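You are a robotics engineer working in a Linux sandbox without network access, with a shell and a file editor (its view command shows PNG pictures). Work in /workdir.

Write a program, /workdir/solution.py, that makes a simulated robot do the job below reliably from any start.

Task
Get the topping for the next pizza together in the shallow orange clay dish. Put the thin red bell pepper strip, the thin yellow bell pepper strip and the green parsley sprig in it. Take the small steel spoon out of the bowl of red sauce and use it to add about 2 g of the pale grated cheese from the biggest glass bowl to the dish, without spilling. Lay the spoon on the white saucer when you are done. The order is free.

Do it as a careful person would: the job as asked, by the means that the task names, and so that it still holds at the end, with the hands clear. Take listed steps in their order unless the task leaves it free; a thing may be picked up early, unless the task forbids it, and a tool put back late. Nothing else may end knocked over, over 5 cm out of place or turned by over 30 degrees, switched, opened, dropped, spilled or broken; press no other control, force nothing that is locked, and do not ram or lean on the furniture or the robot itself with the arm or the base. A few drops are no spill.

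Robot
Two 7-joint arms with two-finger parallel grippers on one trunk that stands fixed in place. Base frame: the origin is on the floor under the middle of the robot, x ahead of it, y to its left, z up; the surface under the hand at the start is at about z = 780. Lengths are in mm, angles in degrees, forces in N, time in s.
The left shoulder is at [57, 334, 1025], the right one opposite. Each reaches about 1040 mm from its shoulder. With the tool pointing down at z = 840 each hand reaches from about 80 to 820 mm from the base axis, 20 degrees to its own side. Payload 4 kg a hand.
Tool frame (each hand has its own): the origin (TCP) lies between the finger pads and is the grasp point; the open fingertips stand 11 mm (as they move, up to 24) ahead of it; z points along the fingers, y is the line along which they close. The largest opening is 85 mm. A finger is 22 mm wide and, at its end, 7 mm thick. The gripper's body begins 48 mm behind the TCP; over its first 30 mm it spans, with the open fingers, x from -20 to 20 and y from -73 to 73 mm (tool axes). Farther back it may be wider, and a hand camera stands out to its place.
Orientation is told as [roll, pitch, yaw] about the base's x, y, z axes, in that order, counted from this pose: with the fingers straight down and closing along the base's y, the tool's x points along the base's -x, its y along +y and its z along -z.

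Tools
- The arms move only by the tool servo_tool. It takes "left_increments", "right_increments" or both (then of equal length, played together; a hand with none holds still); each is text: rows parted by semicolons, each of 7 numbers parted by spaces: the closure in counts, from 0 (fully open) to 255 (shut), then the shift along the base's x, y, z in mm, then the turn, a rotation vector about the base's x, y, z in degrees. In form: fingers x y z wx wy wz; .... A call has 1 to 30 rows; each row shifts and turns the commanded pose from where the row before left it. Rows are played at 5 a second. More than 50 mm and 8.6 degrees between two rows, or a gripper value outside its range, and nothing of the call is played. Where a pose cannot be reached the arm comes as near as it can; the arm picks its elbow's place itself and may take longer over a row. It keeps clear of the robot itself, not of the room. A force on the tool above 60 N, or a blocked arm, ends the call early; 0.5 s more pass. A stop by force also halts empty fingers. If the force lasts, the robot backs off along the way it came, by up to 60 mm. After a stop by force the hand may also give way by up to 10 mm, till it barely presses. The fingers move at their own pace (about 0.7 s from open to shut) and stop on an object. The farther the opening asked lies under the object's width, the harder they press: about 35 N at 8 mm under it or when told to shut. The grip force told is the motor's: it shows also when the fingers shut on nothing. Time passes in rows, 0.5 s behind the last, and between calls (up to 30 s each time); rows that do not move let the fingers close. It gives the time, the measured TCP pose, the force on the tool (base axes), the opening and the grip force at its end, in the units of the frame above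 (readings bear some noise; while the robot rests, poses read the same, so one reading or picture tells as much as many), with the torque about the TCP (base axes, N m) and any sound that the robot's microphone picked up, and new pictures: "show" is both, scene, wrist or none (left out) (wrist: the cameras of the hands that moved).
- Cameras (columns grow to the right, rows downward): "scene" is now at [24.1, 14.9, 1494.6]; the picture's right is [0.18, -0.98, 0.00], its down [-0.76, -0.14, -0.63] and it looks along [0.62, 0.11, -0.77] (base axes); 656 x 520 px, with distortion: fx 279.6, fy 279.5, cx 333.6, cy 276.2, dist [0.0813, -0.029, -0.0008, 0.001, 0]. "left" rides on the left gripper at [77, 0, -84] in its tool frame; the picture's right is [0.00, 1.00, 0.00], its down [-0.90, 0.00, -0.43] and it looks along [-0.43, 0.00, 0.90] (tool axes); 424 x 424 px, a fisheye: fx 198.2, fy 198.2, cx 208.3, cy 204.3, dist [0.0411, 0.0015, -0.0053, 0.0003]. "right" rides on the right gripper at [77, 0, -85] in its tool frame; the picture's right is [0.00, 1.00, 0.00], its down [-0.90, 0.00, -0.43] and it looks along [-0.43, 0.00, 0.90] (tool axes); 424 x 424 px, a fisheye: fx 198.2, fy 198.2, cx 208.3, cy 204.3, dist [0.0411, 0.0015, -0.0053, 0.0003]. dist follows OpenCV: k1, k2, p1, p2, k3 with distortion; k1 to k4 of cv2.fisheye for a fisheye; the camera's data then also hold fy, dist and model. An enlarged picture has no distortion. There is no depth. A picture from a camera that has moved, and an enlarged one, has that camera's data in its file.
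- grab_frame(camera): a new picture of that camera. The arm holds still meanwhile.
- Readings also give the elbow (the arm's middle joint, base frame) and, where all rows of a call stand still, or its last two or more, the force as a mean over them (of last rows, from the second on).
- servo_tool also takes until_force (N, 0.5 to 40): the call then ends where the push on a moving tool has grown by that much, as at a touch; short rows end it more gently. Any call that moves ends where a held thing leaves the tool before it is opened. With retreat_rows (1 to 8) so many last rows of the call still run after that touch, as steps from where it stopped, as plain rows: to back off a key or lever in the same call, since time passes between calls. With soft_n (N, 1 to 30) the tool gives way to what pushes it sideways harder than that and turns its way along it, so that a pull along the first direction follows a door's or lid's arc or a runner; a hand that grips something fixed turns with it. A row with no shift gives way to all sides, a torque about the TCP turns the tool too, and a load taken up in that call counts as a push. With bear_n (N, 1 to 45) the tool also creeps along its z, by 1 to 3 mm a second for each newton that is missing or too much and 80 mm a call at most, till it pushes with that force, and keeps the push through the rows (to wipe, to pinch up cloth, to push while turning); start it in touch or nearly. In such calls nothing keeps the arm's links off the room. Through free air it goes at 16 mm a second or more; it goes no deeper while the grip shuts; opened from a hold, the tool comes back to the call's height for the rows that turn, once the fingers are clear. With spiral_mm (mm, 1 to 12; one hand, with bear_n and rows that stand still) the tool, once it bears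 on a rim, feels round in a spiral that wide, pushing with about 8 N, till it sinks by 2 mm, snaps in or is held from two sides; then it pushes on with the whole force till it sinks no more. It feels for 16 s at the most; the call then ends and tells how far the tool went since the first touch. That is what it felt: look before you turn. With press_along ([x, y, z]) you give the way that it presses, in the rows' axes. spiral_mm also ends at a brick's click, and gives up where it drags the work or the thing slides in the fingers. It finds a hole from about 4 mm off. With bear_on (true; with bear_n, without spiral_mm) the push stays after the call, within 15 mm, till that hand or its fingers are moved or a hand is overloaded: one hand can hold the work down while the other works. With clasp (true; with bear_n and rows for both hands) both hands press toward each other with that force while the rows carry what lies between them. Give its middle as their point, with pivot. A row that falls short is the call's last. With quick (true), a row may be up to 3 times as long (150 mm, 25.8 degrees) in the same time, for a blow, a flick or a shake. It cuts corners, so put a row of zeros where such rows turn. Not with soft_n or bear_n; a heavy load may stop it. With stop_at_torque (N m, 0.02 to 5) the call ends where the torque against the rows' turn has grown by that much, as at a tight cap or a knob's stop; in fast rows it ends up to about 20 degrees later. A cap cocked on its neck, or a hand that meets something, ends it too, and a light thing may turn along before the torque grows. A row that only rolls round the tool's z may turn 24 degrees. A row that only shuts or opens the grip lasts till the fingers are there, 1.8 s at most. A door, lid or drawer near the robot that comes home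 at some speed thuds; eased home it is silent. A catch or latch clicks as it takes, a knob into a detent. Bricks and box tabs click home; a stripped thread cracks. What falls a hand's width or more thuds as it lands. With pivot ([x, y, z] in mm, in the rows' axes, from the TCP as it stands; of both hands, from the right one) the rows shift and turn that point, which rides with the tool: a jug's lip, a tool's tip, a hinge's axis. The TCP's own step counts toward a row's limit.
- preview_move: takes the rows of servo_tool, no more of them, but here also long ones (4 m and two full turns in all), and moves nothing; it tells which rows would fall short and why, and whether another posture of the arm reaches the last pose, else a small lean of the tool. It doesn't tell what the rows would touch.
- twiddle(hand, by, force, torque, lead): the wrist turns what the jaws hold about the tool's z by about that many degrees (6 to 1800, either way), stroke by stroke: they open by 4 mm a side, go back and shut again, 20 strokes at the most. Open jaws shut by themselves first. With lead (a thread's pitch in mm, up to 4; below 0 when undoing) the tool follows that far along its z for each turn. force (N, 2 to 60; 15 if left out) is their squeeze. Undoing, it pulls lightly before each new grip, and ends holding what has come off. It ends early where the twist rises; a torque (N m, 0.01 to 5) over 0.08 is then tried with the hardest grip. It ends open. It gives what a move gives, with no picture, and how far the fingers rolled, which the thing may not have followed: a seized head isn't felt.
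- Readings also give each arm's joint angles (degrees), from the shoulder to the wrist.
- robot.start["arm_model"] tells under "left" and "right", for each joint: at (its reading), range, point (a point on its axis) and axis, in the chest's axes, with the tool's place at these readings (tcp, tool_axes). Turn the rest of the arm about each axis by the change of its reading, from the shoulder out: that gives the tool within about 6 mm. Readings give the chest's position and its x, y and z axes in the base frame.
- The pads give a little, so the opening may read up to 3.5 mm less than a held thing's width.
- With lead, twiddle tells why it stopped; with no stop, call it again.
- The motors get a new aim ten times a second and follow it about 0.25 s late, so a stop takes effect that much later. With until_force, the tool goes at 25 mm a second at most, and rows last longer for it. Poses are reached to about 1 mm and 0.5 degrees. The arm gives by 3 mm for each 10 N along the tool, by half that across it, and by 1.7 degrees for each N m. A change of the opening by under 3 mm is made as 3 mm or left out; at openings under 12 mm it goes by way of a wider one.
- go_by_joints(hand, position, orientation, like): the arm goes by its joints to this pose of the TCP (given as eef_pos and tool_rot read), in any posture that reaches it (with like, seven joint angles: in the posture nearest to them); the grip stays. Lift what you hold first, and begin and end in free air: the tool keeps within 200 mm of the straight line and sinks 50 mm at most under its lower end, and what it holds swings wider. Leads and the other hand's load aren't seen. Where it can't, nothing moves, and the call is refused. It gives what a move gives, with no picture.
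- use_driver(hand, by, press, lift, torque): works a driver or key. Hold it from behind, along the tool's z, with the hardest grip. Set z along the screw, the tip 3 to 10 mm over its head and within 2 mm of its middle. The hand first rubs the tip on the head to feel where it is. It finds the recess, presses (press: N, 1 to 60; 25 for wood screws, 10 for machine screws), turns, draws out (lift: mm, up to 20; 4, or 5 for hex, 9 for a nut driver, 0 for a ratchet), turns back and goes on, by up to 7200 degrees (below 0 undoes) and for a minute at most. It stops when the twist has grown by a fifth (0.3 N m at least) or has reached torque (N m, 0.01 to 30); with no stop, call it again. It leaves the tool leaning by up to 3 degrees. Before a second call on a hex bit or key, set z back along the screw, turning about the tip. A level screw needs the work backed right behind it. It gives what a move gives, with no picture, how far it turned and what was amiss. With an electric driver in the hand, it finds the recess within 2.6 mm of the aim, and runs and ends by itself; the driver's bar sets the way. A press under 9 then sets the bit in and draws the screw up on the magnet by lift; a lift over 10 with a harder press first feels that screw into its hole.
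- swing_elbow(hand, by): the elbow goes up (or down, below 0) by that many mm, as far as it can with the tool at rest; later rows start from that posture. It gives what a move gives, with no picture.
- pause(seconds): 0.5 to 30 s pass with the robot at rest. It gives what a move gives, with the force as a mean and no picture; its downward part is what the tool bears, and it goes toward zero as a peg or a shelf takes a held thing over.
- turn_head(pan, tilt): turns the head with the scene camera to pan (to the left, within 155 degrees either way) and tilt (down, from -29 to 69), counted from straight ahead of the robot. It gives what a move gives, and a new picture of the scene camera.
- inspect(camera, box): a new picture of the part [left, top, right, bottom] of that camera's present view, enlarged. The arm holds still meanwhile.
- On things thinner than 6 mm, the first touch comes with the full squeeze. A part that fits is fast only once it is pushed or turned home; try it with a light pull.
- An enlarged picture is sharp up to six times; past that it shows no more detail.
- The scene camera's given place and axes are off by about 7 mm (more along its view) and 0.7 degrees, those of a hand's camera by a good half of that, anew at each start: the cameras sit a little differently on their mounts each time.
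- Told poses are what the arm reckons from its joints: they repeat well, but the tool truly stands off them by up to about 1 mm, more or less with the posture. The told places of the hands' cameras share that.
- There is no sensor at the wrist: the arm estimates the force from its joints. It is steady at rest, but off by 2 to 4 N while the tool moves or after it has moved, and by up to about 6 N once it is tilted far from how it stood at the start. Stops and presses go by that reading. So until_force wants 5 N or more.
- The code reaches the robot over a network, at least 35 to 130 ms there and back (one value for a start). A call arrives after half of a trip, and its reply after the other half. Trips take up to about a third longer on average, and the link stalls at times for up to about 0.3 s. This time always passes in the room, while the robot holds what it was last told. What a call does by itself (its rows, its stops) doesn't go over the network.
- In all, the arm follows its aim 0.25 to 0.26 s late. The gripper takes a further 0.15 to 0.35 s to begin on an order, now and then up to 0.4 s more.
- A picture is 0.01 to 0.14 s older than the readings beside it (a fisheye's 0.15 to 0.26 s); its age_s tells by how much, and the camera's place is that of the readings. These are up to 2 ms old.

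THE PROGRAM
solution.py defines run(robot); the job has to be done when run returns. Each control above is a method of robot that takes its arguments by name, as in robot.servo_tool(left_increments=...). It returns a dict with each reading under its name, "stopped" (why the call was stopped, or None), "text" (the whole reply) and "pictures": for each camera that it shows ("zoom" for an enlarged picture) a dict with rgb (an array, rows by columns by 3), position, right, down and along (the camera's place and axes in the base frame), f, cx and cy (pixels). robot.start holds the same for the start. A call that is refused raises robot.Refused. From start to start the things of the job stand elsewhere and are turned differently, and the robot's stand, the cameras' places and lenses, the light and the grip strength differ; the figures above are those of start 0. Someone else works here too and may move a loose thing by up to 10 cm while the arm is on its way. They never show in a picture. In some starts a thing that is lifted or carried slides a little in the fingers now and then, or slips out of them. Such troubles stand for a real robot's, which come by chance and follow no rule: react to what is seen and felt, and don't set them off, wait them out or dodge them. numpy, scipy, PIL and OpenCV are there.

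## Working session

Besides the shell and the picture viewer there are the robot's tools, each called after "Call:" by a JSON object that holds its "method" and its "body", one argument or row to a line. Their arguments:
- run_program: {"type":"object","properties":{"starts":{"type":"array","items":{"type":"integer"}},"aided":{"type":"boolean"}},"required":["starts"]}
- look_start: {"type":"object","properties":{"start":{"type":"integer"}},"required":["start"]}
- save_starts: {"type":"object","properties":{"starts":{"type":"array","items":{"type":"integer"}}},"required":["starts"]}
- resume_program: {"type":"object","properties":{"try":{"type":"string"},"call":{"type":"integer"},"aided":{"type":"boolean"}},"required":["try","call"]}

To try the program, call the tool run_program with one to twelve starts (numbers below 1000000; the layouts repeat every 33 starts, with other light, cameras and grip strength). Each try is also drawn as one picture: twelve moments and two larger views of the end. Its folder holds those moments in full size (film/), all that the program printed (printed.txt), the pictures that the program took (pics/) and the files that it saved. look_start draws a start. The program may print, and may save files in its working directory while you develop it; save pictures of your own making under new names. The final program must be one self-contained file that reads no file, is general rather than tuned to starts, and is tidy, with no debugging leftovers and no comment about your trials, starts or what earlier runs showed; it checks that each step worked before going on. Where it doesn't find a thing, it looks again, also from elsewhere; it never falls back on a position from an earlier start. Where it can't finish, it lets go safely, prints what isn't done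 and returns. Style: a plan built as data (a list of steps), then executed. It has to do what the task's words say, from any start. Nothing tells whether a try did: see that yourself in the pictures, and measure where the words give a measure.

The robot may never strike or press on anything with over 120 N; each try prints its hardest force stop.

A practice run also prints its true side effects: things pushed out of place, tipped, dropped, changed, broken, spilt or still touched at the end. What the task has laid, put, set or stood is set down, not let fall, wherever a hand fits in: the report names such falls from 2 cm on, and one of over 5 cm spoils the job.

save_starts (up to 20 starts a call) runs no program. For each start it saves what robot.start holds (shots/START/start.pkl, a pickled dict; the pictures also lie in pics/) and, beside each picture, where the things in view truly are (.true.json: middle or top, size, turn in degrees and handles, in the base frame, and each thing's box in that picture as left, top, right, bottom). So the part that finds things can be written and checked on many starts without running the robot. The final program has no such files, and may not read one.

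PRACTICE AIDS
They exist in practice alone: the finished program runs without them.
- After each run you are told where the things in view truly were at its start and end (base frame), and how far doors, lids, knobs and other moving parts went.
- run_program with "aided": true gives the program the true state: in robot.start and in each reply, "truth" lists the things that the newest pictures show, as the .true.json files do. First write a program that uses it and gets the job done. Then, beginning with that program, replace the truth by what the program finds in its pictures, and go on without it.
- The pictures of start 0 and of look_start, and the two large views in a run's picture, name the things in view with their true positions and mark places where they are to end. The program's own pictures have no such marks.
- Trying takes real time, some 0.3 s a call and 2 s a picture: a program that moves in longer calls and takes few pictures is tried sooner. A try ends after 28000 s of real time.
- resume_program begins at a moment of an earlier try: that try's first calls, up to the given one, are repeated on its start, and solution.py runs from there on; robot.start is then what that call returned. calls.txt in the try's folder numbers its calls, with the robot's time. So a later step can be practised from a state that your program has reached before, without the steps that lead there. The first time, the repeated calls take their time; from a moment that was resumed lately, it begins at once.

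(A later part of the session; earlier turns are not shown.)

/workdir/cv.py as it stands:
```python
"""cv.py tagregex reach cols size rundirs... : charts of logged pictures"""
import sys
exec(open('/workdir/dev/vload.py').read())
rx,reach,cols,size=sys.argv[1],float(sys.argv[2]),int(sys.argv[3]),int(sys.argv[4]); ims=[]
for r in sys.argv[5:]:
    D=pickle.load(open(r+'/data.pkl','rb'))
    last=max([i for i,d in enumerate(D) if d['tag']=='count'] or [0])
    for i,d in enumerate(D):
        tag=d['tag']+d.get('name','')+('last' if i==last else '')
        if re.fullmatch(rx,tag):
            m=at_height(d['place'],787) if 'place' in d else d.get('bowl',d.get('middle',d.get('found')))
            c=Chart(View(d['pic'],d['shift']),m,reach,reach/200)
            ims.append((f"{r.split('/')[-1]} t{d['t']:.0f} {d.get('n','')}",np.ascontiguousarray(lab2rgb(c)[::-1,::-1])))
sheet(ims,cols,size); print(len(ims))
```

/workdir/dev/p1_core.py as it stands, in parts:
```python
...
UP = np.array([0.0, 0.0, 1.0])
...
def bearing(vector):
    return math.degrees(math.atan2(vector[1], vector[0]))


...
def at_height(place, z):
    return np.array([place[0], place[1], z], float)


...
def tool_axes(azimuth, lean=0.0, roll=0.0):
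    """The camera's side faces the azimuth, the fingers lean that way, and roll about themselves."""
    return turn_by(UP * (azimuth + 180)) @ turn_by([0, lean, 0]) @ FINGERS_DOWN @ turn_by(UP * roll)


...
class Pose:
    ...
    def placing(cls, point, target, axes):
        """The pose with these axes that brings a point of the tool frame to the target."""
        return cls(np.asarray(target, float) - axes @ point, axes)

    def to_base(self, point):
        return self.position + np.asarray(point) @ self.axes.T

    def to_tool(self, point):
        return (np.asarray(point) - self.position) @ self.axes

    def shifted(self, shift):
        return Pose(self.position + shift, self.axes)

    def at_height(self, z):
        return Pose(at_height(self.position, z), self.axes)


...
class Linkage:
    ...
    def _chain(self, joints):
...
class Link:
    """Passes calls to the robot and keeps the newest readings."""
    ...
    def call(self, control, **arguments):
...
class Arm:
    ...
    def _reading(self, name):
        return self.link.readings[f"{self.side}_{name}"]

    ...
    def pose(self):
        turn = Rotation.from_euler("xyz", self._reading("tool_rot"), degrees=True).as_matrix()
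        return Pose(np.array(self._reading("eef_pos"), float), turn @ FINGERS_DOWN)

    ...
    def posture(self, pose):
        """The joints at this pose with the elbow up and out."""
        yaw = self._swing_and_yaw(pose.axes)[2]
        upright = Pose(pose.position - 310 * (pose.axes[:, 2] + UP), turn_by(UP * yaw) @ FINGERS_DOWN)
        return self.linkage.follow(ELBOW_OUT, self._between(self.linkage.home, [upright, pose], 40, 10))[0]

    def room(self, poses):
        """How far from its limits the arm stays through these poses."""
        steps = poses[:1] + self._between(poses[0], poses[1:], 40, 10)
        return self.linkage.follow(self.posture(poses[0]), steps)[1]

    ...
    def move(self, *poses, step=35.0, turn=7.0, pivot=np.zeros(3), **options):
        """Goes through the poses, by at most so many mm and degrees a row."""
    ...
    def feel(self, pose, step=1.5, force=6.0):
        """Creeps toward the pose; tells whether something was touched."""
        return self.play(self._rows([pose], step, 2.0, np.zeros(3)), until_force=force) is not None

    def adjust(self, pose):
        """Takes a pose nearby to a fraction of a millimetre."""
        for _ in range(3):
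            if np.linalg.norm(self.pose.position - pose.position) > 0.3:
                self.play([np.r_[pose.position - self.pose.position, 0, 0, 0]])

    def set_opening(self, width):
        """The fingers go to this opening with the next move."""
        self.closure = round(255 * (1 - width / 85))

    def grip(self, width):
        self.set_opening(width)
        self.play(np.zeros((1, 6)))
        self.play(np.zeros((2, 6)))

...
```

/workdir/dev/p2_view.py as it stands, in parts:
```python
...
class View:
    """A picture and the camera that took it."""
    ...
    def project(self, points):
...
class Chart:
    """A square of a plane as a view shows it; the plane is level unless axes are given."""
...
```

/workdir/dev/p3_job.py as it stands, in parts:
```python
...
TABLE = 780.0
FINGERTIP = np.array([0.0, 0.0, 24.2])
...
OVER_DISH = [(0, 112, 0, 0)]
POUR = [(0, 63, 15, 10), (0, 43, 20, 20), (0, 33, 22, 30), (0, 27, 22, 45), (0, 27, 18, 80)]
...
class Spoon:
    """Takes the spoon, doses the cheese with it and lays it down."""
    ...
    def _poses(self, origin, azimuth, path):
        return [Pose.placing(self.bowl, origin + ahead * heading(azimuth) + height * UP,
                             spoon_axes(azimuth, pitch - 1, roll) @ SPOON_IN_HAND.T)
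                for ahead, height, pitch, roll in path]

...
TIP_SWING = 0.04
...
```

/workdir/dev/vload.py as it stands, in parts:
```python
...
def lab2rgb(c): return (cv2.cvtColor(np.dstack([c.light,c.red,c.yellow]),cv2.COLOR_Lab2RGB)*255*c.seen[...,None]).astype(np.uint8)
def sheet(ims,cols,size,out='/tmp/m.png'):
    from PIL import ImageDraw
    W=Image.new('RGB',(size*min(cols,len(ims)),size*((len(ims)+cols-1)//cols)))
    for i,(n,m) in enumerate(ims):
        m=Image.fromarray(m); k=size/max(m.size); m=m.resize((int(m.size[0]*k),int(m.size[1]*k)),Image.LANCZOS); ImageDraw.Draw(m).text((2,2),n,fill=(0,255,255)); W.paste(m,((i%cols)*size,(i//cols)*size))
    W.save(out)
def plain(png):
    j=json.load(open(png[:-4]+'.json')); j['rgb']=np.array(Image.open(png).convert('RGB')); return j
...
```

```bash
cd /workdir && python - <<'E'
exec(open('/workdir/dev/vload.py').read())
exec(open('/workdir/dev/p3_job.py').read())
st=pickle.load(open('shots/17/start.pkl','rb'))
class R: start=st
link=Link(R); arm=Arm(link,'left')
class W: pass
sp=Spoon(None,arm); link.readings=dict(st); link.readings['left_grip_width']=2.8
for dish in ([648,24,785],[600,-30,785],[594,187,813]):
  dish=np.array(dish,float)
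  for az in range(-65,-14,10):
    for nm,path in (('over',OVER_DISH),('pour',POUR[-1:])):
        P=sp._poses(dish,az,path)[0]
        j=arm.posture(P); tool,h,pts=arm.linkage._chain(j)
        print(dish,az,nm,'room',round(arm.room(sp._poses(dish,az,OVER_DISH+POUR))),'tcp',np.round(P.position),'wrist',np.round(pts[5]),'elbow',np.round(pts[3]))
E
```

```text
[648.  24. 785.] -65 over room 27 tcp [620. 106. 903.] wrist [679. 410. 898.] elbow [ 433.  522. 1059.]
[648.  24. 785.] -65 pour room 27 tcp [609.  94. 848.] wrist [ 559.  277. 1092.] elbow [ 374.  450. 1278.]
[648.  24. 785.] -55 over room 15 tcp [606. 100. 903.] wrist [612. 410. 898.] elbow [ 398.  578. 1057.]
[648.  24. 785.] -55 pour room 15 tcp [598.  86. 848.] wrist [ 516.  257. 1092.] elbow [ 361.  433. 1301.]
[648.  24. 785.] -45 over room 4 tcp [594.  92. 903.] wrist [545. 398. 898.] elbow [ 357.  627. 1003.]
[648.  24. 785.] -45 pour room 4 tcp [588.  76. 848.] wrist [ 478.  231. 1092.] elbow [ 347.  396. 1326.]
[648.  24. 785.] -35 over room -4 tcp [583.  82. 903.] wrist [482. 374. 898.] elbow [320. 643. 917.]
[648.  24. 785.] -35 pour room -4 tcp [580.  65. 848.] wrist [ 445.  198. 1092.] elbow [ 327.  333. 1350.]
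[648.  24. 785.] -25 over room -13 tcp [574.  69. 903.] wrist [424. 340. 898.] elbow [316. 635. 889.]
[648.  24. 785.] -25 pour room -13 tcp [574.  52. 848.] wrist [ 417.  161. 1094.] elbow [ 293.  254. 1367.]
[648.  24. 785.] -15 over room -47 tcp [567.  56. 903.] wrist [372. 296. 898.] elbow [ 390.  590. 1008.]
[648.  24. 785.] -15 pour room -47 tcp [570.  39. 848.] wrist [ 397.  118. 1092.] elbow [ 252.  174. 1365.]
[600. -30. 785.] -65 over room 18 tcp [572.  52. 903.] wrist [631. 356. 898.] elbow [ 427.  532. 1061.]
[600. -30. 785.] -65 pour room 18 tcp [561.  40. 848.] wrist [ 511.  223. 1092.] elbow [ 371.  418. 1295.]
[600. -30. 785.] -55 over room 7 tcp [558.  46. 903.] wrist [564. 356. 898.] elbow [ 393.  588. 1024.]
[600. -30. 785.] -55 pour room 7 tcp [550.  32. 848.] wrist [ 468.  203. 1092.] elbow [ 355.  389. 1319.]
[600. -30. 785.] -45 over room -3 tcp [546.  38. 903.] wrist [497. 344. 898.] elbow [354. 620. 942.]
[600. -30. 785.] -45 pour room -3 tcp [540.  22. 848.] wrist [ 430.  177. 1092.] elbow [ 332.  335. 1346.]
[600. -30. 785.] -35 over room -9 tcp [535.  28. 903.] wrist [434. 320. 898.] elbow [334. 618. 887.]
[600. -30. 785.] -35 pour room -9 tcp [532.  11. 848.] wrist [ 397.  144. 1092.] elbow [ 296.  260. 1366.]
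[600. -30. 785.] -25 over room -33 tcp [526.  15. 903.] wrist [376. 286. 898.] elbow [379. 595. 955.]
[600. -30. 785.] -25 pour room -33 tcp [526.  -2. 848.] wrist [ 370.  106. 1092.] elbow [ 246.  181. 1372.]
[600. -30. 785.] -15 over room -77 tcp [519.   2. 903.] wrist [324. 242. 898.] elbow [ 457.  451. 1093.]
[600. -30. 785.] -15 pour room -77 tcp [522. -15. 848.] wrist [ 349.   64. 1092.] elbow [ 194.  115. 1361.]
[594. 187. 813.] -65 over room 22 tcp [566. 269. 931.] wrist [625. 573. 926.] elbow [ 370.  603. 1107.]
[594. 187. 813.] -65 pour room 22 tcp [555. 257. 876.] wrist [ 505.  440. 1120.] elbow [ 280.  543. 1314.]
[594. 187. 813.] -55 over room 26 tcp [552. 263. 931.] wrist [558. 573. 926.] elbow [ 323.  643. 1124.]
[594. 187. 813.] -55 pour room 26 tcp [544. 249. 876.] wrist [ 462.  420. 1120.] elbow [ 261.  540. 1330.]
[594. 187. 813.] -45 over room 13 tcp [540. 255. 931.] wrist [491. 561. 926.] elbow [ 270.  684. 1113.]
[594. 187. 813.] -45 pour room 13 tcp [534. 239. 876.] wrist [ 424.  394. 1120.] elbow [ 249.  528. 1344.]
[594. 187. 813.] -35 over room 2 tcp [529. 245. 931.] wrist [428. 537. 926.] elbow [ 208.  723. 1052.]
[594. 187. 813.] -35 pour room 2 tcp [526. 228. 876.] wrist [ 391.  361. 1120.] elbow [ 246.  500. 1362.]
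[594. 187. 813.] -25 over room -8 tcp [520. 232. 931.] wrist [370. 503. 926.] elbow [157. 733. 954.]
[594. 187. 813.] -25 pour room -8 tcp [520. 215. 876.] wrist [ 363.  323. 1120.] elbow [ 245.  441. 1386.]
[594. 187. 813.] -15 over room -14 tcp [513. 219. 931.] wrist [318. 459. 926.] elbow [152. 726. 915.]
[594. 187. 813.] -15 pour room -14 tcp [516. 202. 876.] wrist [ 343.  281. 1120.] elbow [ 235.  349. 1407.]
```

```bash
cd /workdir && python - <<'E'
exec(open('/workdir/dev/vload.py').read())
exec(open('/workdir/dev/p3_job.py').read())
st=pickle.load(open('shots/17/start.pkl','rb'))
class R: start=st
link=Link(R); arm=Arm(link,'left')
sp=Spoon(None,arm); link.readings=dict(st); link.readings['left_grip_width']=2.8
print(arm.linkage.limits.tolist())
for dish in ([648,24,785],[740,-40,785],[640,-140,785],[720,-180,785],[473,-159,785],[450,-220,785]):
  dish=np.array(dish,float)
  for az in range(-70,-34,5):
        P=sp._poses(dish,az,OVER_DISH)[0]
        j=arm.posture(P); tool,h,pts=arm.linkage._chain(j)
        print(dish[:2],az,'room',round(arm.room(sp._poses(dish,az,OVER_DISH+POUR))),'wrist',np.round(pts[5]),np.round(P.to_tool(pts[5])),'elbow',np.round(pts[3]),np.round(j))
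# stove chart
v=View(plain('runs/052_start83/pics/007_scene.png')); import glob
v2=View(plain(sorted(glob.glob('runs/052_start83/pics/*_scene.png'))[-1]))
ims=[]
for vv,n in((v,'a'),(v2,'z')):
  for z in (780,883,960):
    c=Chart(vv,np.array([800,450,z]),300,1.0); im=np.ascontiguousarray(lab2rgb(c)[::-1,::-1])
    for k in range(0,601,100): im[k,::4]=(0,255,0); im[::4,k]=(0,255,0)
    ims.append((f'{n} z{z} top x=1100, left y=750',im))
sheet(ims,3,450)
E
```

```text
[[-175.0, 175.0], [-126.0, 126.0], [-175.0, 175.0], [2.0, 145.0], [-175.0, 175.0], [-117.0, 117.0], [-175.0, 175.0]]
[648.  24.] -70 room 28 wrist [713. 406. 898.] [  -0.   -0. -310.] elbow [ 448.  491. 1045.] [-22.  88. -47.  48. -35.  89.  29.]
[648.  24.] -65 room 27 wrist [679. 410. 898.] [  -0.   -0. -310.] elbow [ 433.  522. 1059.] [-26.  86. -49.  59. -35.  80.  33.]
[648.  24.] -60 room 21 wrist [645. 412. 898.] [  -0.   -0. -310.] elbow [ 416.  550. 1063.] [-31.  85. -52.  69. -35.  70.  36.]
[648.  24.] -55 room 15 wrist [612. 410. 898.] [  -0.   -0. -310.] elbow [ 398.  578. 1057.] [-35.  86. -57.  78. -34.  60.  38.]
[648.  24.] -50 room 10 wrist [578. 405. 898.] [  -0.   -0. -310.] elbow [ 379.  605. 1037.] [-40.  89. -62.  86. -32.  49.  39.]
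[648.  24.] -45 room 4 wrist [545. 398. 898.] [  -0.   -0. -310.] elbow [ 357.  627. 1003.] [-44.  94. -69.  93. -27.  37.  38.]
[648.  24.] -40 room 0 wrist [513. 387. 898.] [  -0.   -0. -310.] elbow [337. 640. 959.] [-47. 100. -76. 100. -19.  24.  34.]
[648.  24.] -35 room -4 wrist [482. 374. 898.] [  -0.   -0. -310.] elbow [320. 643. 917.] [-49. 106. -80. 106.  -7.  13.  25.]
[740. -40.] -70 room -90 wrist [741. 341. 908.] [ -61.    9. -290.] elbow [436. 323. 835.] [  2. 117. -10. -41.   8. 103.  22.]
[740. -40.] -65 room 18 wrist [771. 346. 898.] [  -0.   -0. -310.] elbow [475. 394. 991.] [ -8.  95. -50.  20. -37.  93.  19.]
[740. -40.] -60 room 31 wrist [738. 348. 898.] [  -0.   -0. -310.] elbow [ 465.  443. 1023.] [-15.  91. -51.  40. -37.  79.  26.]
[740. -40.] -55 room 26 wrist [704. 346. 898.] [  -0.   -0. -310.] elbow [ 454.  478. 1035.] [-20.  89. -55.  53. -37.  67.  30.]
[740. -40.] -50 room 21 wrist [670. 341. 898.] [  -0.   -0. -310.] elbow [ 441.  509. 1033.] [-24.  90. -60.  63. -36.  55.  34.]
[740. -40.] -45 room 16 wrist [637. 334. 898.] [  -0.   -0. -310.] elbow [ 427.  536. 1014.] [-28.  92. -67.  72. -33.  43.  36.]
[740. -40.] -40 room 12 wrist [605. 323. 898.] [  -0.   -0. -310.] elbow [411. 557. 979.] [-32.  97. -75.  80. -27.  30.  36.]
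[740. -40.] -35 room 9 wrist [574. 310. 898.] [  -0.   -0. -310.] elbow [396. 567. 935.] [-34. 103. -82.  87. -16.  18.  30.]
[ 640. -140.] -70 room 28 wrist [705. 242. 898.] [  -0.   -0. -310.] elbow [ 474.  407. 1033.] [ -9.  90. -54.  51. -34.  73.  29.]
[ 640. -140.] -65 room 22 wrist [671. 246. 898.] [  -0.   -0. -310.] elbow [ 466.  441. 1036.] [-14.  89. -58.  62. -34.  62.  32.]
[ 640. -140.] -60 room 17 wrist [637. 248. 898.] [  -0.   -0. -310.] elbow [ 456.  471. 1025.] [-18.  91. -64.  71. -32.  51.  34.]
[ 640. -140.] -55 room 12 wrist [604. 246. 898.] [  -0.   -0. -310.] elbow [445. 498. 998.] [-22.  94. -71.  79. -28.  38.  35.]
[ 640. -140.] -50 room 8 wrist [570. 241. 898.] [  -0.   -0. -310.] elbow [432. 517. 960.] [-25. 100. -78.  87. -20.  26.  32.]
[ 640. -140.] -45 room 5 wrist [537. 234. 898.] [  -0.   -0. -310.] elbow [418. 524. 920.] [-27. 105. -84.  93.  -8.  14.  25.]
[ 640. -140.] -40 room -2 wrist [505. 223. 898.] [  -0.   -0. -310.] elbow [410. 523. 892.] [-27. 109. -87.  99.   6.   3.  14.]
[ 640. -140.] -35 room -10 wrist [474. 210. 898.] [  -0.   -0. -310.] elbow [411. 518. 888.] [-27. 110. -85. 105.  21.  -8.  -0.]
[ 720. -180.] -70 room -90 wrist [766. 206. 901.] [ -19.    3. -308.] elbow [ 476.  271. 1003.] [ 9. 93. -9. 16.  9. 71.  5.]
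[ 720. -180.] -65 room 23 wrist [751. 206. 898.] [  -0.   -0. -310.] elbow [480. 330. 998.] [  1.  94. -54.  27. -37.  78.  21.]
[ 720. -180.] -60 room 29 wrist [717. 208. 898.] [  -0.   -0. -310.] elbow [ 478.  375. 1016.] [ -5.  92. -58.  44. -36.  64.  27.]
[ 720. -180.] -55 room 25 wrist [684. 206. 898.] [  -0.   -0. -310.] elbow [ 473.  409. 1014.] [-10.  92. -64.  56. -34.  52.  31.]
[ 720. -180.] -50 room 21 wrist [650. 201. 898.] [  -0.   -0. -310.] elbow [466. 437. 994.] [-13.  95. -71.  65. -30.  39.  33.]
[ 720. -180.] -45 room 15 wrist [617. 194. 898.] [  -0.   -0. -310.] elbow [456. 457. 958.] [-16. 100. -80.  73. -22.  26.  32.]
[ 720. -180.] -40 room 5 wrist [585. 183. 898.] [  -0.   -0. -310.] elbow [445. 464. 918.] [-18. 106. -88.  80.  -9.  13.  25.]
[ 720. -180.] -35 room -2 wrist [554. 170. 898.] [  -0.   -0. -310.] elbow [437. 462. 891.] [-18. 109. -92.  86.   6.   3.  14.]
[ 473. -159.] -70 room 5 wrist [538. 223. 898.] [  -0.   -0. -310.] elbow [ 442.  504. 1002.] [-23.  94. -69.  93. -23.  40.  35.]
[ 473. -159.] -65 room 0 wrist [504. 227. 898.] [  -0.   -0. -310.] elbow [428. 525. 964.] [-27.  99. -75. 100. -15.  29.  31.]
[ 473. -159.] -60 room -4 wrist [470. 229. 898.] [  -0.   -0. -310.] elbow [413. 536. 925.] [-29. 105. -79. 106.  -5.  18.  24.]
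[ 473. -159.] -55 room -8 wrist [437. 227. 898.] [  -0.   -0. -310.] elbow [402. 539. 897.] [-30. 109. -81. 112.   7.   7.  14.]
[ 473. -159.] -50 room -10 wrist [403. 222. 898.] [  -0.   -0. -310.] elbow [400. 536. 888.] [-30. 110. -80. 118.  22.  -4.   1.]
[ 473. -159.] -45 room -21 wrist [370. 215. 898.] [  -0.   -0. -310.] elbow [416. 525. 914.] [-27. 106. -74. 123.  37. -18. -15.]
[ 473. -159.] -40 room -40 wrist [338. 204. 898.] [   0.   -0. -310.] elbow [450. 484. 989.] [-20.  96. -62. 128.  46. -40. -29.]
[ 473. -159.] -35 room -64 wrist [307. 191. 898.] [   0.   -0. -310.] elbow [ 473.  403. 1062.] [ -9.  86. -50. 132.  46. -64. -37.]
[ 450. -220.] -70 room 4 wrist [515. 162. 898.] [  -0.   -0. -310.] elbow [455. 463. 968.] [-17.  99. -75.  94. -17.  31.  31.]
[ 450. -220.] -65 room -1 wrist [481. 166. 898.] [  -0.   -0. -310.] elbow [443. 477. 930.] [-19. 104. -80. 101.  -7.  19.  24.]
[ 450. -220.] -60 room -4 wrist [448. 168. 898.] [  -0.   -0. -310.] elbow [432. 482. 900.] [-21. 108. -83. 107.   5.   9.  15.]
[ 450. -220.] -55 room -6 wrist [414. 166. 898.] [  -0.   -0. -310.] elbow [429. 480. 887.] [-21. 110. -82. 112.  19.  -2.   3.]
[ 450. -220.] -50 room -18 wrist [380. 161. 898.] [  -0.   -0. -310.] elbow [439. 470. 908.] [-19. 107. -77. 118.  34. -16. -13.]
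[ 450. -220.] -45 room -36 wrist [347. 154. 898.] [   0.   -0. -310.] elbow [465. 434. 979.] [-13.  97. -66. 122.  44. -36. -29.]
[ 450. -220.] -40 room -59 wrist [315. 143. 898.] [   0.   -0. -310.] elbow [ 478.  358. 1060.] [ -3.  86. -53. 126.  44. -59. -38.]
[ 450. -220.] -35 room -78 wrist [284. 130. 898.] [   0.   -0. -310.] elbow [ 466.  267. 1115.] [ 10.  78. -41. 129.  38. -78. -45.]
```

View /tmp/m.png

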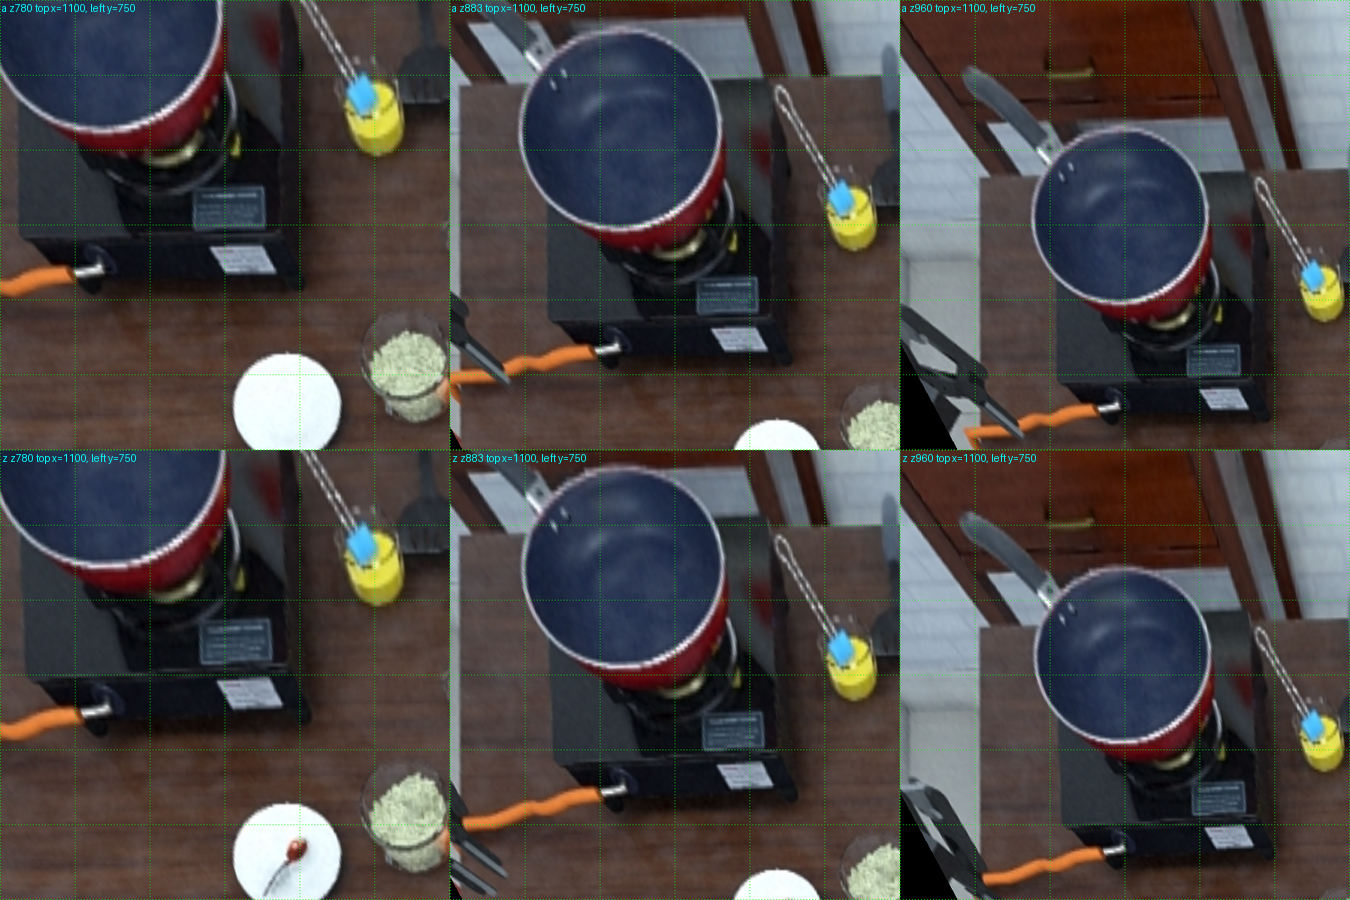

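```bash
cd /workdir && cat runs/052_start102/printed.txt; awk '/== put the parsley/{f=1} f' runs/052_start102/log.txt | grep -v -E ' V .* head 0\.[6-9]|\[\]$' | cut -c1-190 | head -70
```

```text
Setback in 'put the parsley sprig in the dish': the right arm was stopped in row 15 (right hand): the held thing left the tool; the commanded pose is now the measured one
Setback in 'put the parsley sprig in the dish': the fingers closed on nothing
Setback in 'put the parsley sprig in the dish': the fingers closed on nothing
Setback in 'put the parsley sprig in the dish': it is not to be seen
Setback in 'put the parsley sprig in the dish': it is not to be seen
Setback in 'put the parsley sprig in the dish': it is not to be seen
Setback in 'put the parsley sprig in the dish': it is not to be seen
Not done: put the parsley sprig in the dish
time 526.1 counts [0, 4, 12, 13, 15] loads [4, 7, 1, 2]
 304.6 == put the parsley sprig in the dish
 306.0 SPOT [13.5, -26.1] abs [554.5, -167.1] 120 0.8
 306.0 M parsley sprig head [(0.85, [407.8, -397.2], 106, None)]
 306.0 G right az 16 room 23 clear 31
 312.5 M parsley sprig hand [(0.9, [410.3, -398.2], 151, None)]
 312.5 G right az 61 room 23 clear 25
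 315.1 M parsley sprig hand [(0.9, [410.1, -396.6], 130, None)]
 320.6 stopped: stopped in row 10 (right hand): the force on the tool changed by as much as was asked; the commanded pose now lies on the row's line, as far along as the tool got
 323.1 M parsley sprig hand [(0.97, [410.7, -398.4], 139, None)]
 323.1 BREADTH 19.0 None F [0.3, -1.0, -1.6]
 325.5 grip right 14.1 -> 17.7 16.2 z 804.8
 325.5 WAY [[410, -397, 823], [400, -310, 823], [555, -167, 823]]
 330.7 stopped: stopped in row 15 (right hand): the held thing left the tool; the commanded pose is now the measured one
 330.7 SETBACK the right arm was stopped in row 15 (right hand): the held thing left the tool; the commanded pose is now the measured one
 340.2 JOINTS right [-58.  19. -42.  88.  13.  78. 135.] [-60.  19. -43.  88.  13.  78. 135.]
 342.7 SPOT [13.5, -25.7] abs [554.5, -166.7] 120 0.8
 342.7 M parsley sprig head [(0.92, [554.7, -268.8], 142, None)]
 342.7 G right az 52 room 45 clear 12
 348.2 M parsley sprig hand [(0.9, [557.8, -267.1], 144, None)]
 348.2 G right az 54 room 46 clear 12
 349.6 M parsley sprig hand [(0.83, [557.7, -267.6], 162, None)]
 355.1 stopped: stopped in row 11 (right hand): the force on the tool changed by as much as was asked; the commanded pose now lies on the row's line, as far along as the tool got
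 357.5 M parsley sprig hand [(0.95, [558.3, -267.3], -174, None)]
 357.5 BREADTH 17.9 None F [-0.3, 0.2, -1.1]
 360.9 grip right 13.0 -> 13.3 0.1 z 805.6
 363.1 grip right 32.0 -> 32.0 0.0 z 805.6
 363.1 SETBACK the fingers closed on nothing
 370.9 SPOT [13.5, -25.7] abs [554.5, -166.7] 120 0.8
 370.9 M parsley sprig head [(0.86, [552.1, -270.5], 136, None)]
 370.9 G right az 46 room 45 clear 12
 376.6 M parsley sprig hand [(0.81, [555.7, -269.1], 163, None)]
 376.6 G right az 73 room 46 clear 21
 378.6 M parsley sprig hand [(0.79, [554.0, -268.9], 140, None)]
 384.2 stopped: stopped in row 11 (right hand): the force on the tool changed by as much as was asked; the commanded pose now lies on the row's line, as far along as the tool got
 385.0 M parsley sprig hand [(0.86, [554.6, -270.0], 152, None)]
 385.0 BREADTH 16.9 None F [-0.1, 0.0, -1.6]
 387.5 grip right 12.0 -> 12.0 0.0 z 804.6
 389.7 grip right 32.0 -> 32.0 0.1 z 804.6
 389.7 SETBACK the fingers closed on nothing
 396.9 SPOT [13.5, -25.7] abs [554.5, -166.7] 120 0.8
 396.9 M parsley sprig head [(0.7, [536.1, -321.4], 136, None)]
 415.3 M parsley sprig hand [(0.51, [535.2, -319.8], 117, None)]
 417.6 M parsley sprig hand [(0.73, [534.9, -320.7], 172, None)]
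 426.0 SETBACK it is not to be seen
 428.6 SPOT [13.5, -25.7] abs [554.5, -166.7] 120 0.8
 428.6 M parsley sprig head [(0.7, [536.1, -321.4], 136, None)]
 444.6 JOINTS left [-58.  18. -42.  89.  13.  78. 135.] [-60.  19. -43.  89.  13.  78. 135.]
 446.7 M parsley sprig hand [(0.5, [535.6, -319.2], 114, None)]
 449.0 M parsley sprig hand [(0.74, [536.1, -321.1], 162, None)]
 460.3 JOINTS right [-58.  19. -42.  88.  12.  78. 135.] [-60.  19. -43.  88.  13.  78. 135.]
 460.3 SETBACK it is not to be seen
 462.9 SPOT [13.5, -25.7] abs [554.5, -166.7] 120 0.8
 462.9 M parsley sprig head [(0.7, [536.1, -321.4], 137, None)]
 480.1 M parsley sprig hand [(0.52, [535.4, -320.3], 111, None)]
 482.5 M parsley sprig hand [(0.74, [535.9, -321.0], 167, None)]
 491.0 SETBACK it is not to be seen
 493.6 SPOT [13.5, -25.7] abs [554.5, -166.7] 120 0.8
 493.6 M parsley sprig head [(0.7, [536.1, -321.4], 136, None)]
 511.6 JOINTS left [-59.  19. -42.  88.  13.  78. 135.] [-60.  19. -43.  89.  13.  78. 135.]
 513.8 M parsley sprig hand [(0.51, [535.7, -320.0], 115, None)]
 516.1 M parsley sprig hand [(0.72, [535.1, -320.4], 169, None)]
 526.1 JOINTS right [-59.  19. -42.  88.  13.  78. 135.] [-60.  19. -43.  88.  13.  78. 135.]
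 526.1 SETBACK it is not to be seen
```

```bash
cd /workdir && python cv.py "morselparsley sprig" 45 6 250 runs/052_start102
```

```text
47
```

View /tmp/m.png

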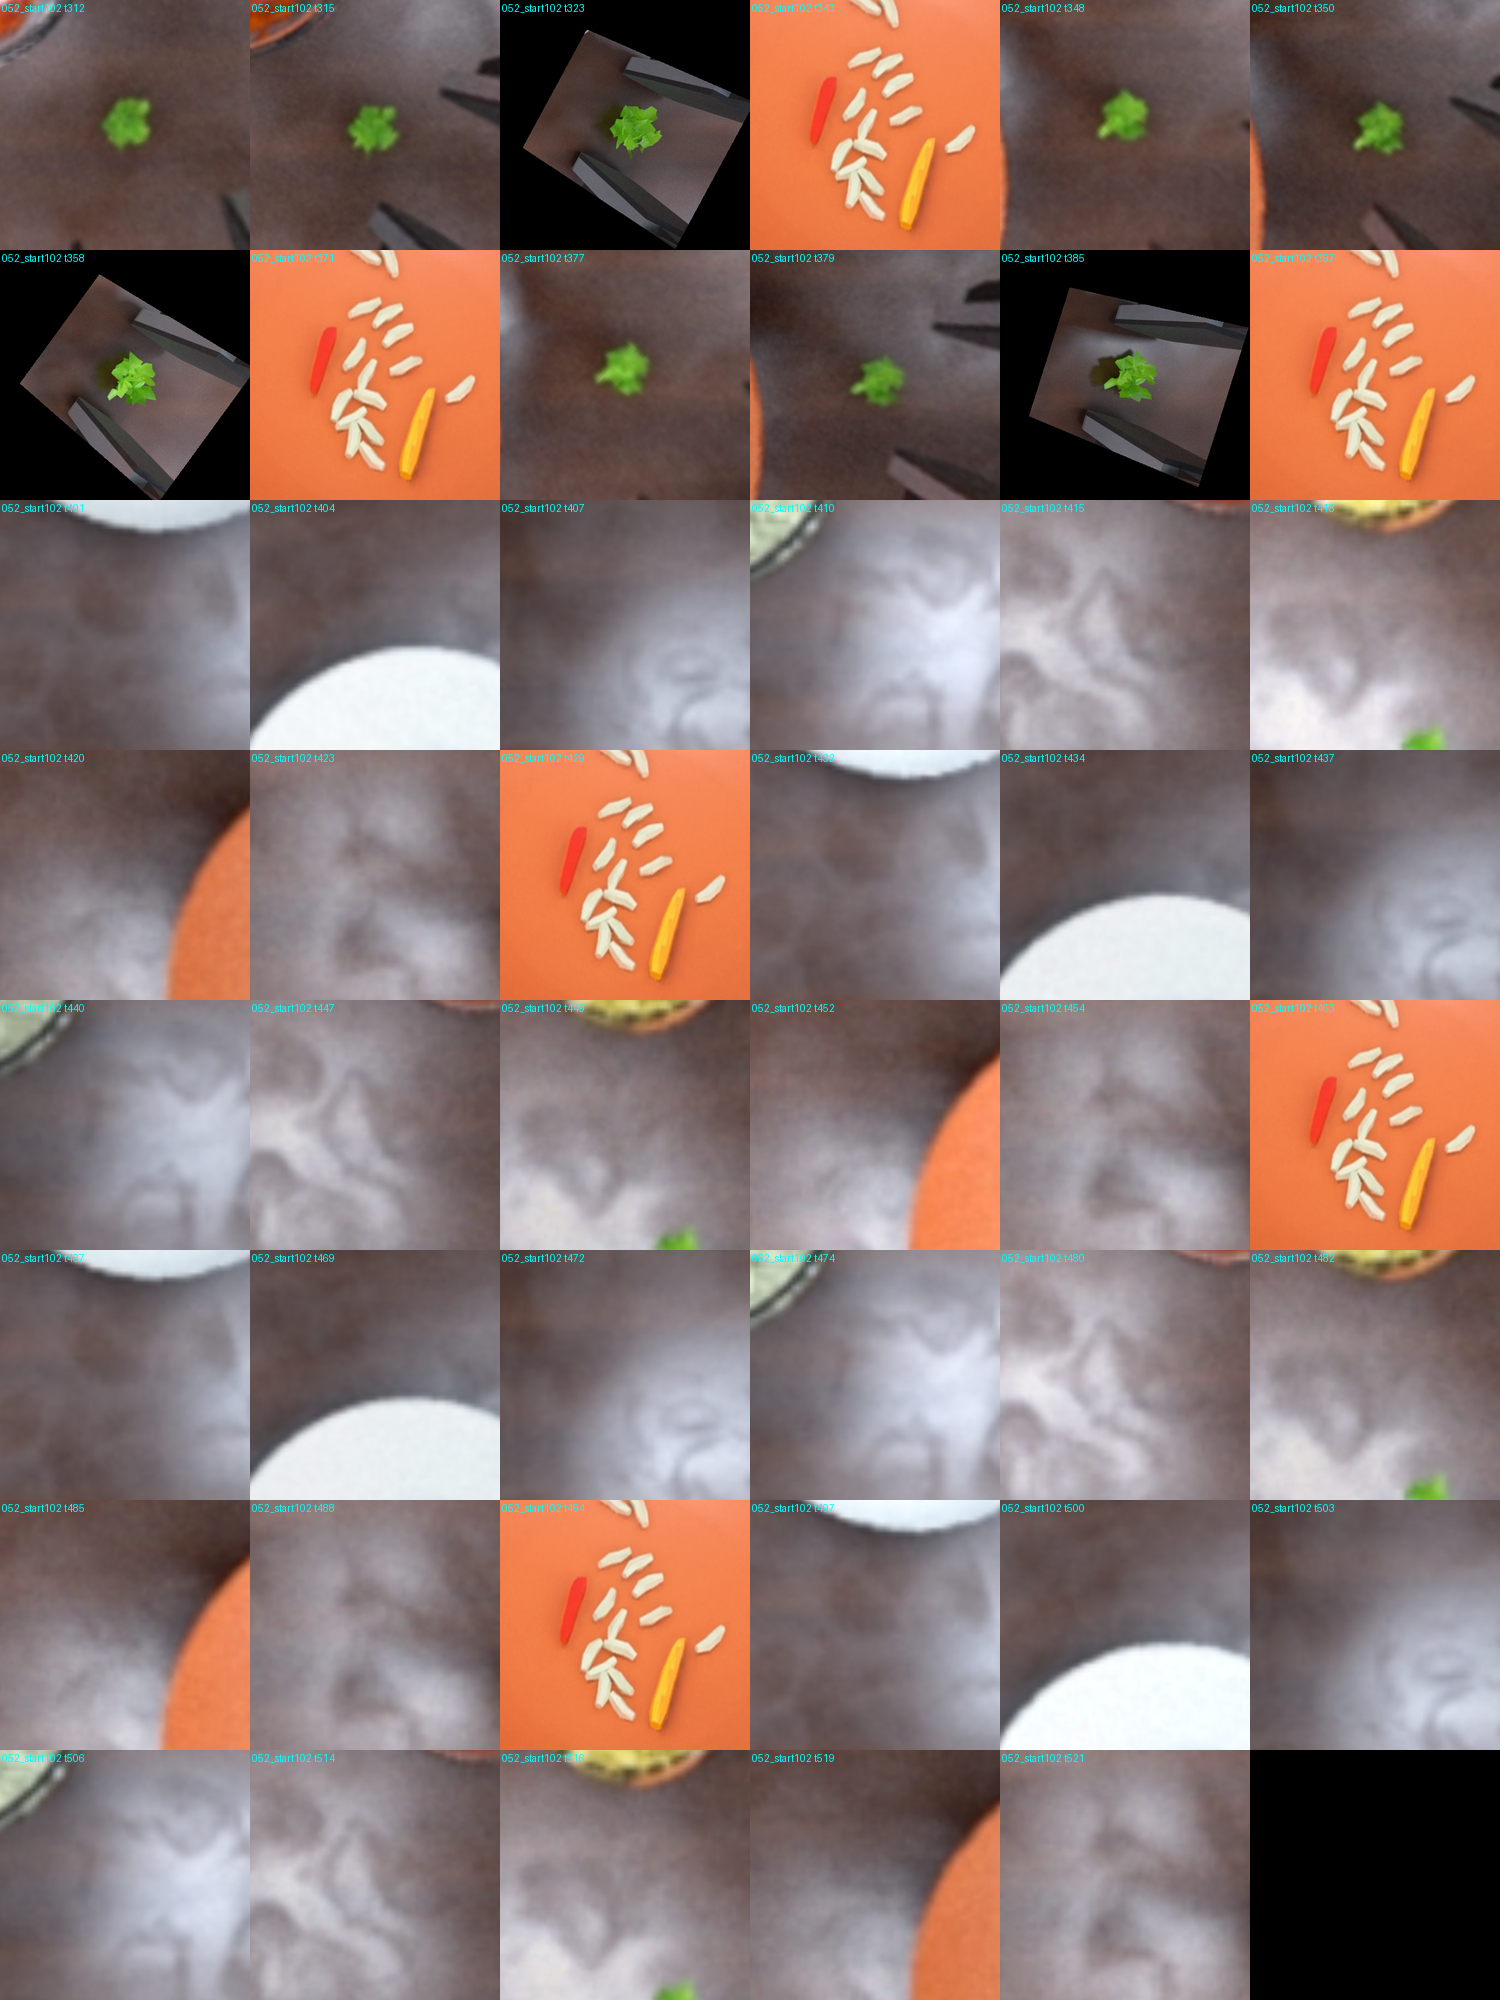

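```bash
cd /workdir && awk '$2>=355 && $2<=392' runs/052_start102/calls.txt; cat dev/e25.py; cat dev/x_common.py | head -45
```

```text
250 355.1 s servo_tool
251 355.9 s servo_tool
252 356.7 s servo_tool
253 357.5 s servo_tool
254 357.8 s grab_frame
255 357.9 s inspect
256 359.9 s servo_tool
257 360.9 s servo_tool
258 362.1 s servo_tool
259 363.1 s servo_tool
260 364.1 s servo_tool
261 365.7 s servo_tool
262 368.4 s servo_tool
263 369.5 s turn_head
264 369.6 s grab_frame
265 370.9 s turn_head
266 371.1 s grab_frame
267 371.4 s grab_frame
268 371.6 s inspect
269 371.8 s inspect
270 372.0 s inspect
271 372.1 s inspect
272 376.6 s servo_tool
273 376.7 s grab_frame
274 378.6 s servo_tool
275 378.8 s grab_frame
276 379.7 s servo_tool
277 381.5 s servo_tool
278 384.2 s servo_tool
279 385.0 s servo_tool
280 385.1 s grab_frame
281 385.3 s inspect
282 386.5 s servo_tool
283 387.5 s servo_tool
284 388.7 s servo_tool
285 389.7 s servo_tool
286 390.7 s servo_tool

def strip(A,tag):
    r=A.link.call('grab_frame',camera=A.side)
    p=A.pose; v=View(r['pictures'][A.side]); u=v.project(p.to_base(FINGERTIP))
    A.link.call('inspect',camera=A.side,box=[int(u[0]-45),int(u[1]-45),int(u[0]+45),int(u[1]+45)])
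    t=[t for t in r['truth'] if 'strip' in t['name'] and t['size'][0]<28]
    print(tag,A.link.readings['time_s'],p.position,A.width,A._reading('grip_force'),[(x['centre'],np.round(p.to_tool(x['centre']),1).tolist(),x['yaw'],x['tilt']) for x in t])
def run(robot):
    L=Link(robot); A=Arm(L,'right'); A.set_opening(3.5)
    strip(A,'carry')
    P=A.pose.at_height(817.3)
    A.move(P.shifted(20*UP),step=15); strip(A,'low')
    A.feel(P,step=4); strip(A,'down')
    A.grip(16); strip(A,'open')
    for z in (825,840,860,880):
        A.move(A.pose.at_height(z),step=15); strip(A,z)

# ---- experiment helpers
C_TOOL=np.array([31.5,0,72.7])
def project(c,P):
    d=np.atleast_2d(np.array(P,float))-c['position']
    x,y,z=d@c['right'],d@c['down'],d@c['along']
    m=c.get('model'); k=c.get('dist')
    if m=='fisheye':
        r=np.hypot(x,y)+1e-9; t=np.arctan2(r,z); td=t*(1+k[0]*t**2+k[1]*t**4+k[2]*t**6+k[3]*t**8)
        a,b=x/r*td,y/r*td
    else:
        a,b=x/z,y/z
        if k is not None:
            r2=a*a+b*b; f=1+k[0]*r2+k[1]*r2**2+k[4]*r2**3
            a,b=a*f+2*k[2]*a*b+k[3]*(r2+2*a*a),b*f+k[2]*(r2+2*b*b)+2*k[3]*a*b
    return np.stack([c['cx']+c['f']*a,c['cy']+c.get('fy',c['f'])*b],-1)
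def xzoom(L,cam,c,P,half):
    u,v=project(c,P)[0]
    return L.call('inspect',camera=cam,box=[int(u-half),int(v-half),int(u+half),int(v+half)])
def sp(c,az,h,z,t,roll=0): return Pose.placing(C_TOOL,at_height(c,z)+h*heading(az),tool_axes(az,54-t,roll))
def say(A,tag=''):
    L=A.link.readings; h=A.side
    print(tag,'t',L['time_s'],L[h+'_eef_pos'],L[h+'_tool_rot'],'F',L[h+'_contact_force'],'w',L[h+'_grip_width'],'gf',L[h+'_grip_force'],'J',np.round(L[h+'_joint angles']).astype(int).tolist())
class Truth(dict):
    def upd(s,r):
        for t in r.get('truth') or []:
            if 'centre' in t and 'size' in t:
                n=t['name']+(str(int(t['size'][0])) if 'strip' in t['name'] else '')
                if n in s and np.linalg.norm(np.array(t['centre'])-s[n]['centre'])>3 and n!='small spoon' and max(t['centre'][2],s[n]['centre'][2])<t['foot_top_z'][1]+1 and abs(t['centre'][2]-s[n]['centre'][2])<2: print('MOVED',n,s[n]['centre'],t['centre'],r.get('time_s'))
                s[n]=t
        return r
def xgrasp(L,A,T):
    az=-54; u=heading(az); R=tool_axes(az,30); A.set_opening(28)
    for k in range(2):
        end=at_height(T['pizza sauce bowl']['centre'],0)+[-36.4,50.9,830.7]
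        g=Pose.placing(np.array([0,0,24.]),end+16*u+[0,0,-10.7],R)
        if k==0: A.move(A.pose.at_height(1000),g.shifted(-110*R[:,2]).at_height(1000))
        A.move(g.shifted(-(110,50)[k]*R[:,2]),show='wrist'); T.upd(L.readings)
    A.move(g.shifted(-20*R[:,2]),step=10); A.feel(g,5,8); A.grip(0); say(A,'grip')
    A.move(g.shifted(25*UP),step=5); A.move(g.shifted(110*UP),step=15)
```

```bash
cd /workdir
cat > dev/e26.py <<'E'

def look(A,tag):
    r=A.link.call('grab_frame',camera=A.side)
    p=A.pose; v=View(r['pictures'][A.side]); u=v.project(p.to_base(FINGERTIP))
    A.link.call('inspect',camera=A.side,box=[int(u[0]-40),int(u[1]-40),int(u[0]+40),int(u[1]+40)])
    t=[t for t in r['truth'] if 'parsley' in t['name'] and 'centre' in t]
    print(tag,A.link.readings['time_s'],p.position[2],A.width,A._reading('grip_force'),[(np.round(p.to_tool(x['centre']),1).tolist(),round((bearing(p.axes[:,1])-x['yaw'])%180),x['tilt'],x['foot_top_z']) for x in t])
def run(robot):
    L=Link(robot); A=Arm(L,'right'); A.set_opening(32)
    look(A,'start')
    A.grip(13); look(A,13)
    if not A.holds:
        A.grip(4.5); look(A,4.5)
    A.move(A.pose.shifted(20*UP),step=10); look(A,'up')
    A.move(A.pose.shifted(-13*UP),step=10); A.grip(A.width+10); look(A,'open')
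E
cd dev && cat p1_core.py p2_view.py p2_find.py p2_spoon.py p3_job.py e26.py > ../solution.py
```

```text
(no output)
```

Call:
{"method": "resume_program", "body": {
  "try": "052_start102",
  "call": 255,
  "aided": true
}}

```text
start 102: the program ran to its end; ended at 365 s after 14 calls; force stops 0; side effects: none; picture: runs/053_start102/film.png
truly, at the start (base frame, mm): bell pepper strip middle [384.0, -79.0, 782.0], turned -46.0 degrees; clay dish middle [540.0, -140.0, 793.0], turned -90.0 degrees; bell pepper strip middle [390.0, -300.0, 782.0], turned -91.0 degrees; parsley sprig middle [409.0, -398.0, 784.0], turned 177.0 degrees; small spoon middle [468.0, -324.0, 806.0], turned 126.0 degrees; grated cheese bowl middle [462.0, 107.0, 807.0], turned -136.0 degrees; saucer top [502.0, 292.0, 784.0], turned -155.0 degrees; pizza sauce bowl middle [480.0, -340.0, 799.0], turned 90.0 degrees; sweetcorn bowl middle [655.0, -306.0, 799.0], turned -90.0 degrees; chilli flake bowl middle [723.0, 18.0, 795.0], turned -90.0 degrees; diced tomato bowl middle [671.0, -228.0, 799.0], turned -90.0 degrees; saucer middle [502.0, 292.0, 788.0], turned -155.0 degrees; oregano bowl middle [785.0, -23.0, 795.0], turned -90.0 degrees; bread slice middle [726.0, -476.0, 813.0]; pizza seasoning bowl middle [780.0, -85.0, 795.0], turned -90.0 degrees; bread slice middle [744.0, -458.0, 800.0]
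truly, at the end (base frame, mm): bell pepper strip middle [518.0, -154.0, 787.0], turned 164.0 degrees; clay dish middle [540.0, -140.0, 793.0], turned -90.0 degrees; bell pepper strip middle [543.0, -119.0, 787.0], turned 164.0 degrees; parsley sprig middle [560.0, -270.0, 784.0], turned -124.0 degrees; small spoon middle [490.0, 302.0, 791.0], turned 140.0 degrees; grated cheese bowl middle [462.0, 107.0, 807.0], turned -136.0 degrees; saucer top [502.0, 292.0, 784.0], turned -155.0 degrees; sweetcorn bowl middle [655.0, -306.0, 799.0], turned -90.0 degrees; pizza sauce bowl middle [480.0, -340.0, 799.0], turned 90.0 degrees; diced tomato bowl middle [671.0, -228.0, 799.0], turned -90.0 degrees; olive bowl middle [778.0, -255.0, 803.0], turned -90.0 degrees; serving board middle [764.0, -444.0, 788.0], turned -61.0 degrees; bread slice middle [744.0, -458.0, 800.0]; bread slice middle [726.0, -476.0, 813.0]; pizza seasoning bowl middle [780.0, -85.0, 795.0], turned -90.0 degrees; chilli flake bowl middle [723.0, 18.0, 795.0], turned -90.0 degrees
start 357.9 805.3 31.7 0.1 [([-1.7, 0.8, 21.3], 60, 180, [780.0, 788.0])]
13 360.4 806.0 13.5 2.1 [([-2.0, 2.2, 20.0], 89, 148, [777.0, 796.0])]
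up 361.6 825.6 12.7 0.0 [([-0.8, 3.3, 41.6], 88, 180, [780.0, 788.0])]
open 365.1 812.5 22.9 0.1 [([-0.9, 3.4, 28.5], 88, 180, [780.0, 788.0])]
```

```bash
cd /workdir && cat > dev/e26.py <<'E'

def truth(A):
    r=A.link.call('grab_frame',camera=A.side)
    return [t for t in r['truth'] if 'parsley' in t['name'] and 'centre' in t][0]
def look(A,tag):
    x=truth(A); p=A.pose
    print(' ',tag,'z',p.position[2],'w',A.width,'F',A._reading('grip_force'),np.round(p.to_tool(x['centre']),1).tolist(),'rel',round((bearing(p.axes[:,1])-x['yaw'])%180),'tilt',x['tilt'],x['foot_top_z'])
    return x
def run(robot):
    L=Link(robot); A=Arm(L,'right'); A.set_opening(32)
    for k,az in enumerate((None,100,140,20,60,120,80,40)):
        if az is not None:
            A.set_opening(32); A.move(A.pose.at_height(845)); x=truth(A)
            g=Pose.placing(FINGERTIP,at_height(x['centre'],TABLE),tool_axes(az))
            A.move(g.at_height(845)); A.move(g.shifted(10*UP)); A.feel(g.shifted(-6*UP)); A.adjust(A.pose.shifted(TIP_SWING*32*UP))
        print('trial',k); look(A,'start'); low=A.pose
        ask=13
        while True:
            A.grip(ask); look(A,round(ask,1))
            if A._reading('grip_force')>7 or ask<=4: break
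            ask=max(4,A.width-4.9)
        A.move(A.pose.shifted(20*UP),step=10); look(A,'up')
        A.move(low.shifted(2*UP),step=10); A.grip(32); look(A,'open')
E
cd dev && cat p1_core.py p2_view.py p2_find.py p2_spoon.py p3_job.py e26.py > ../solution.py
```

```text
(no output)
```

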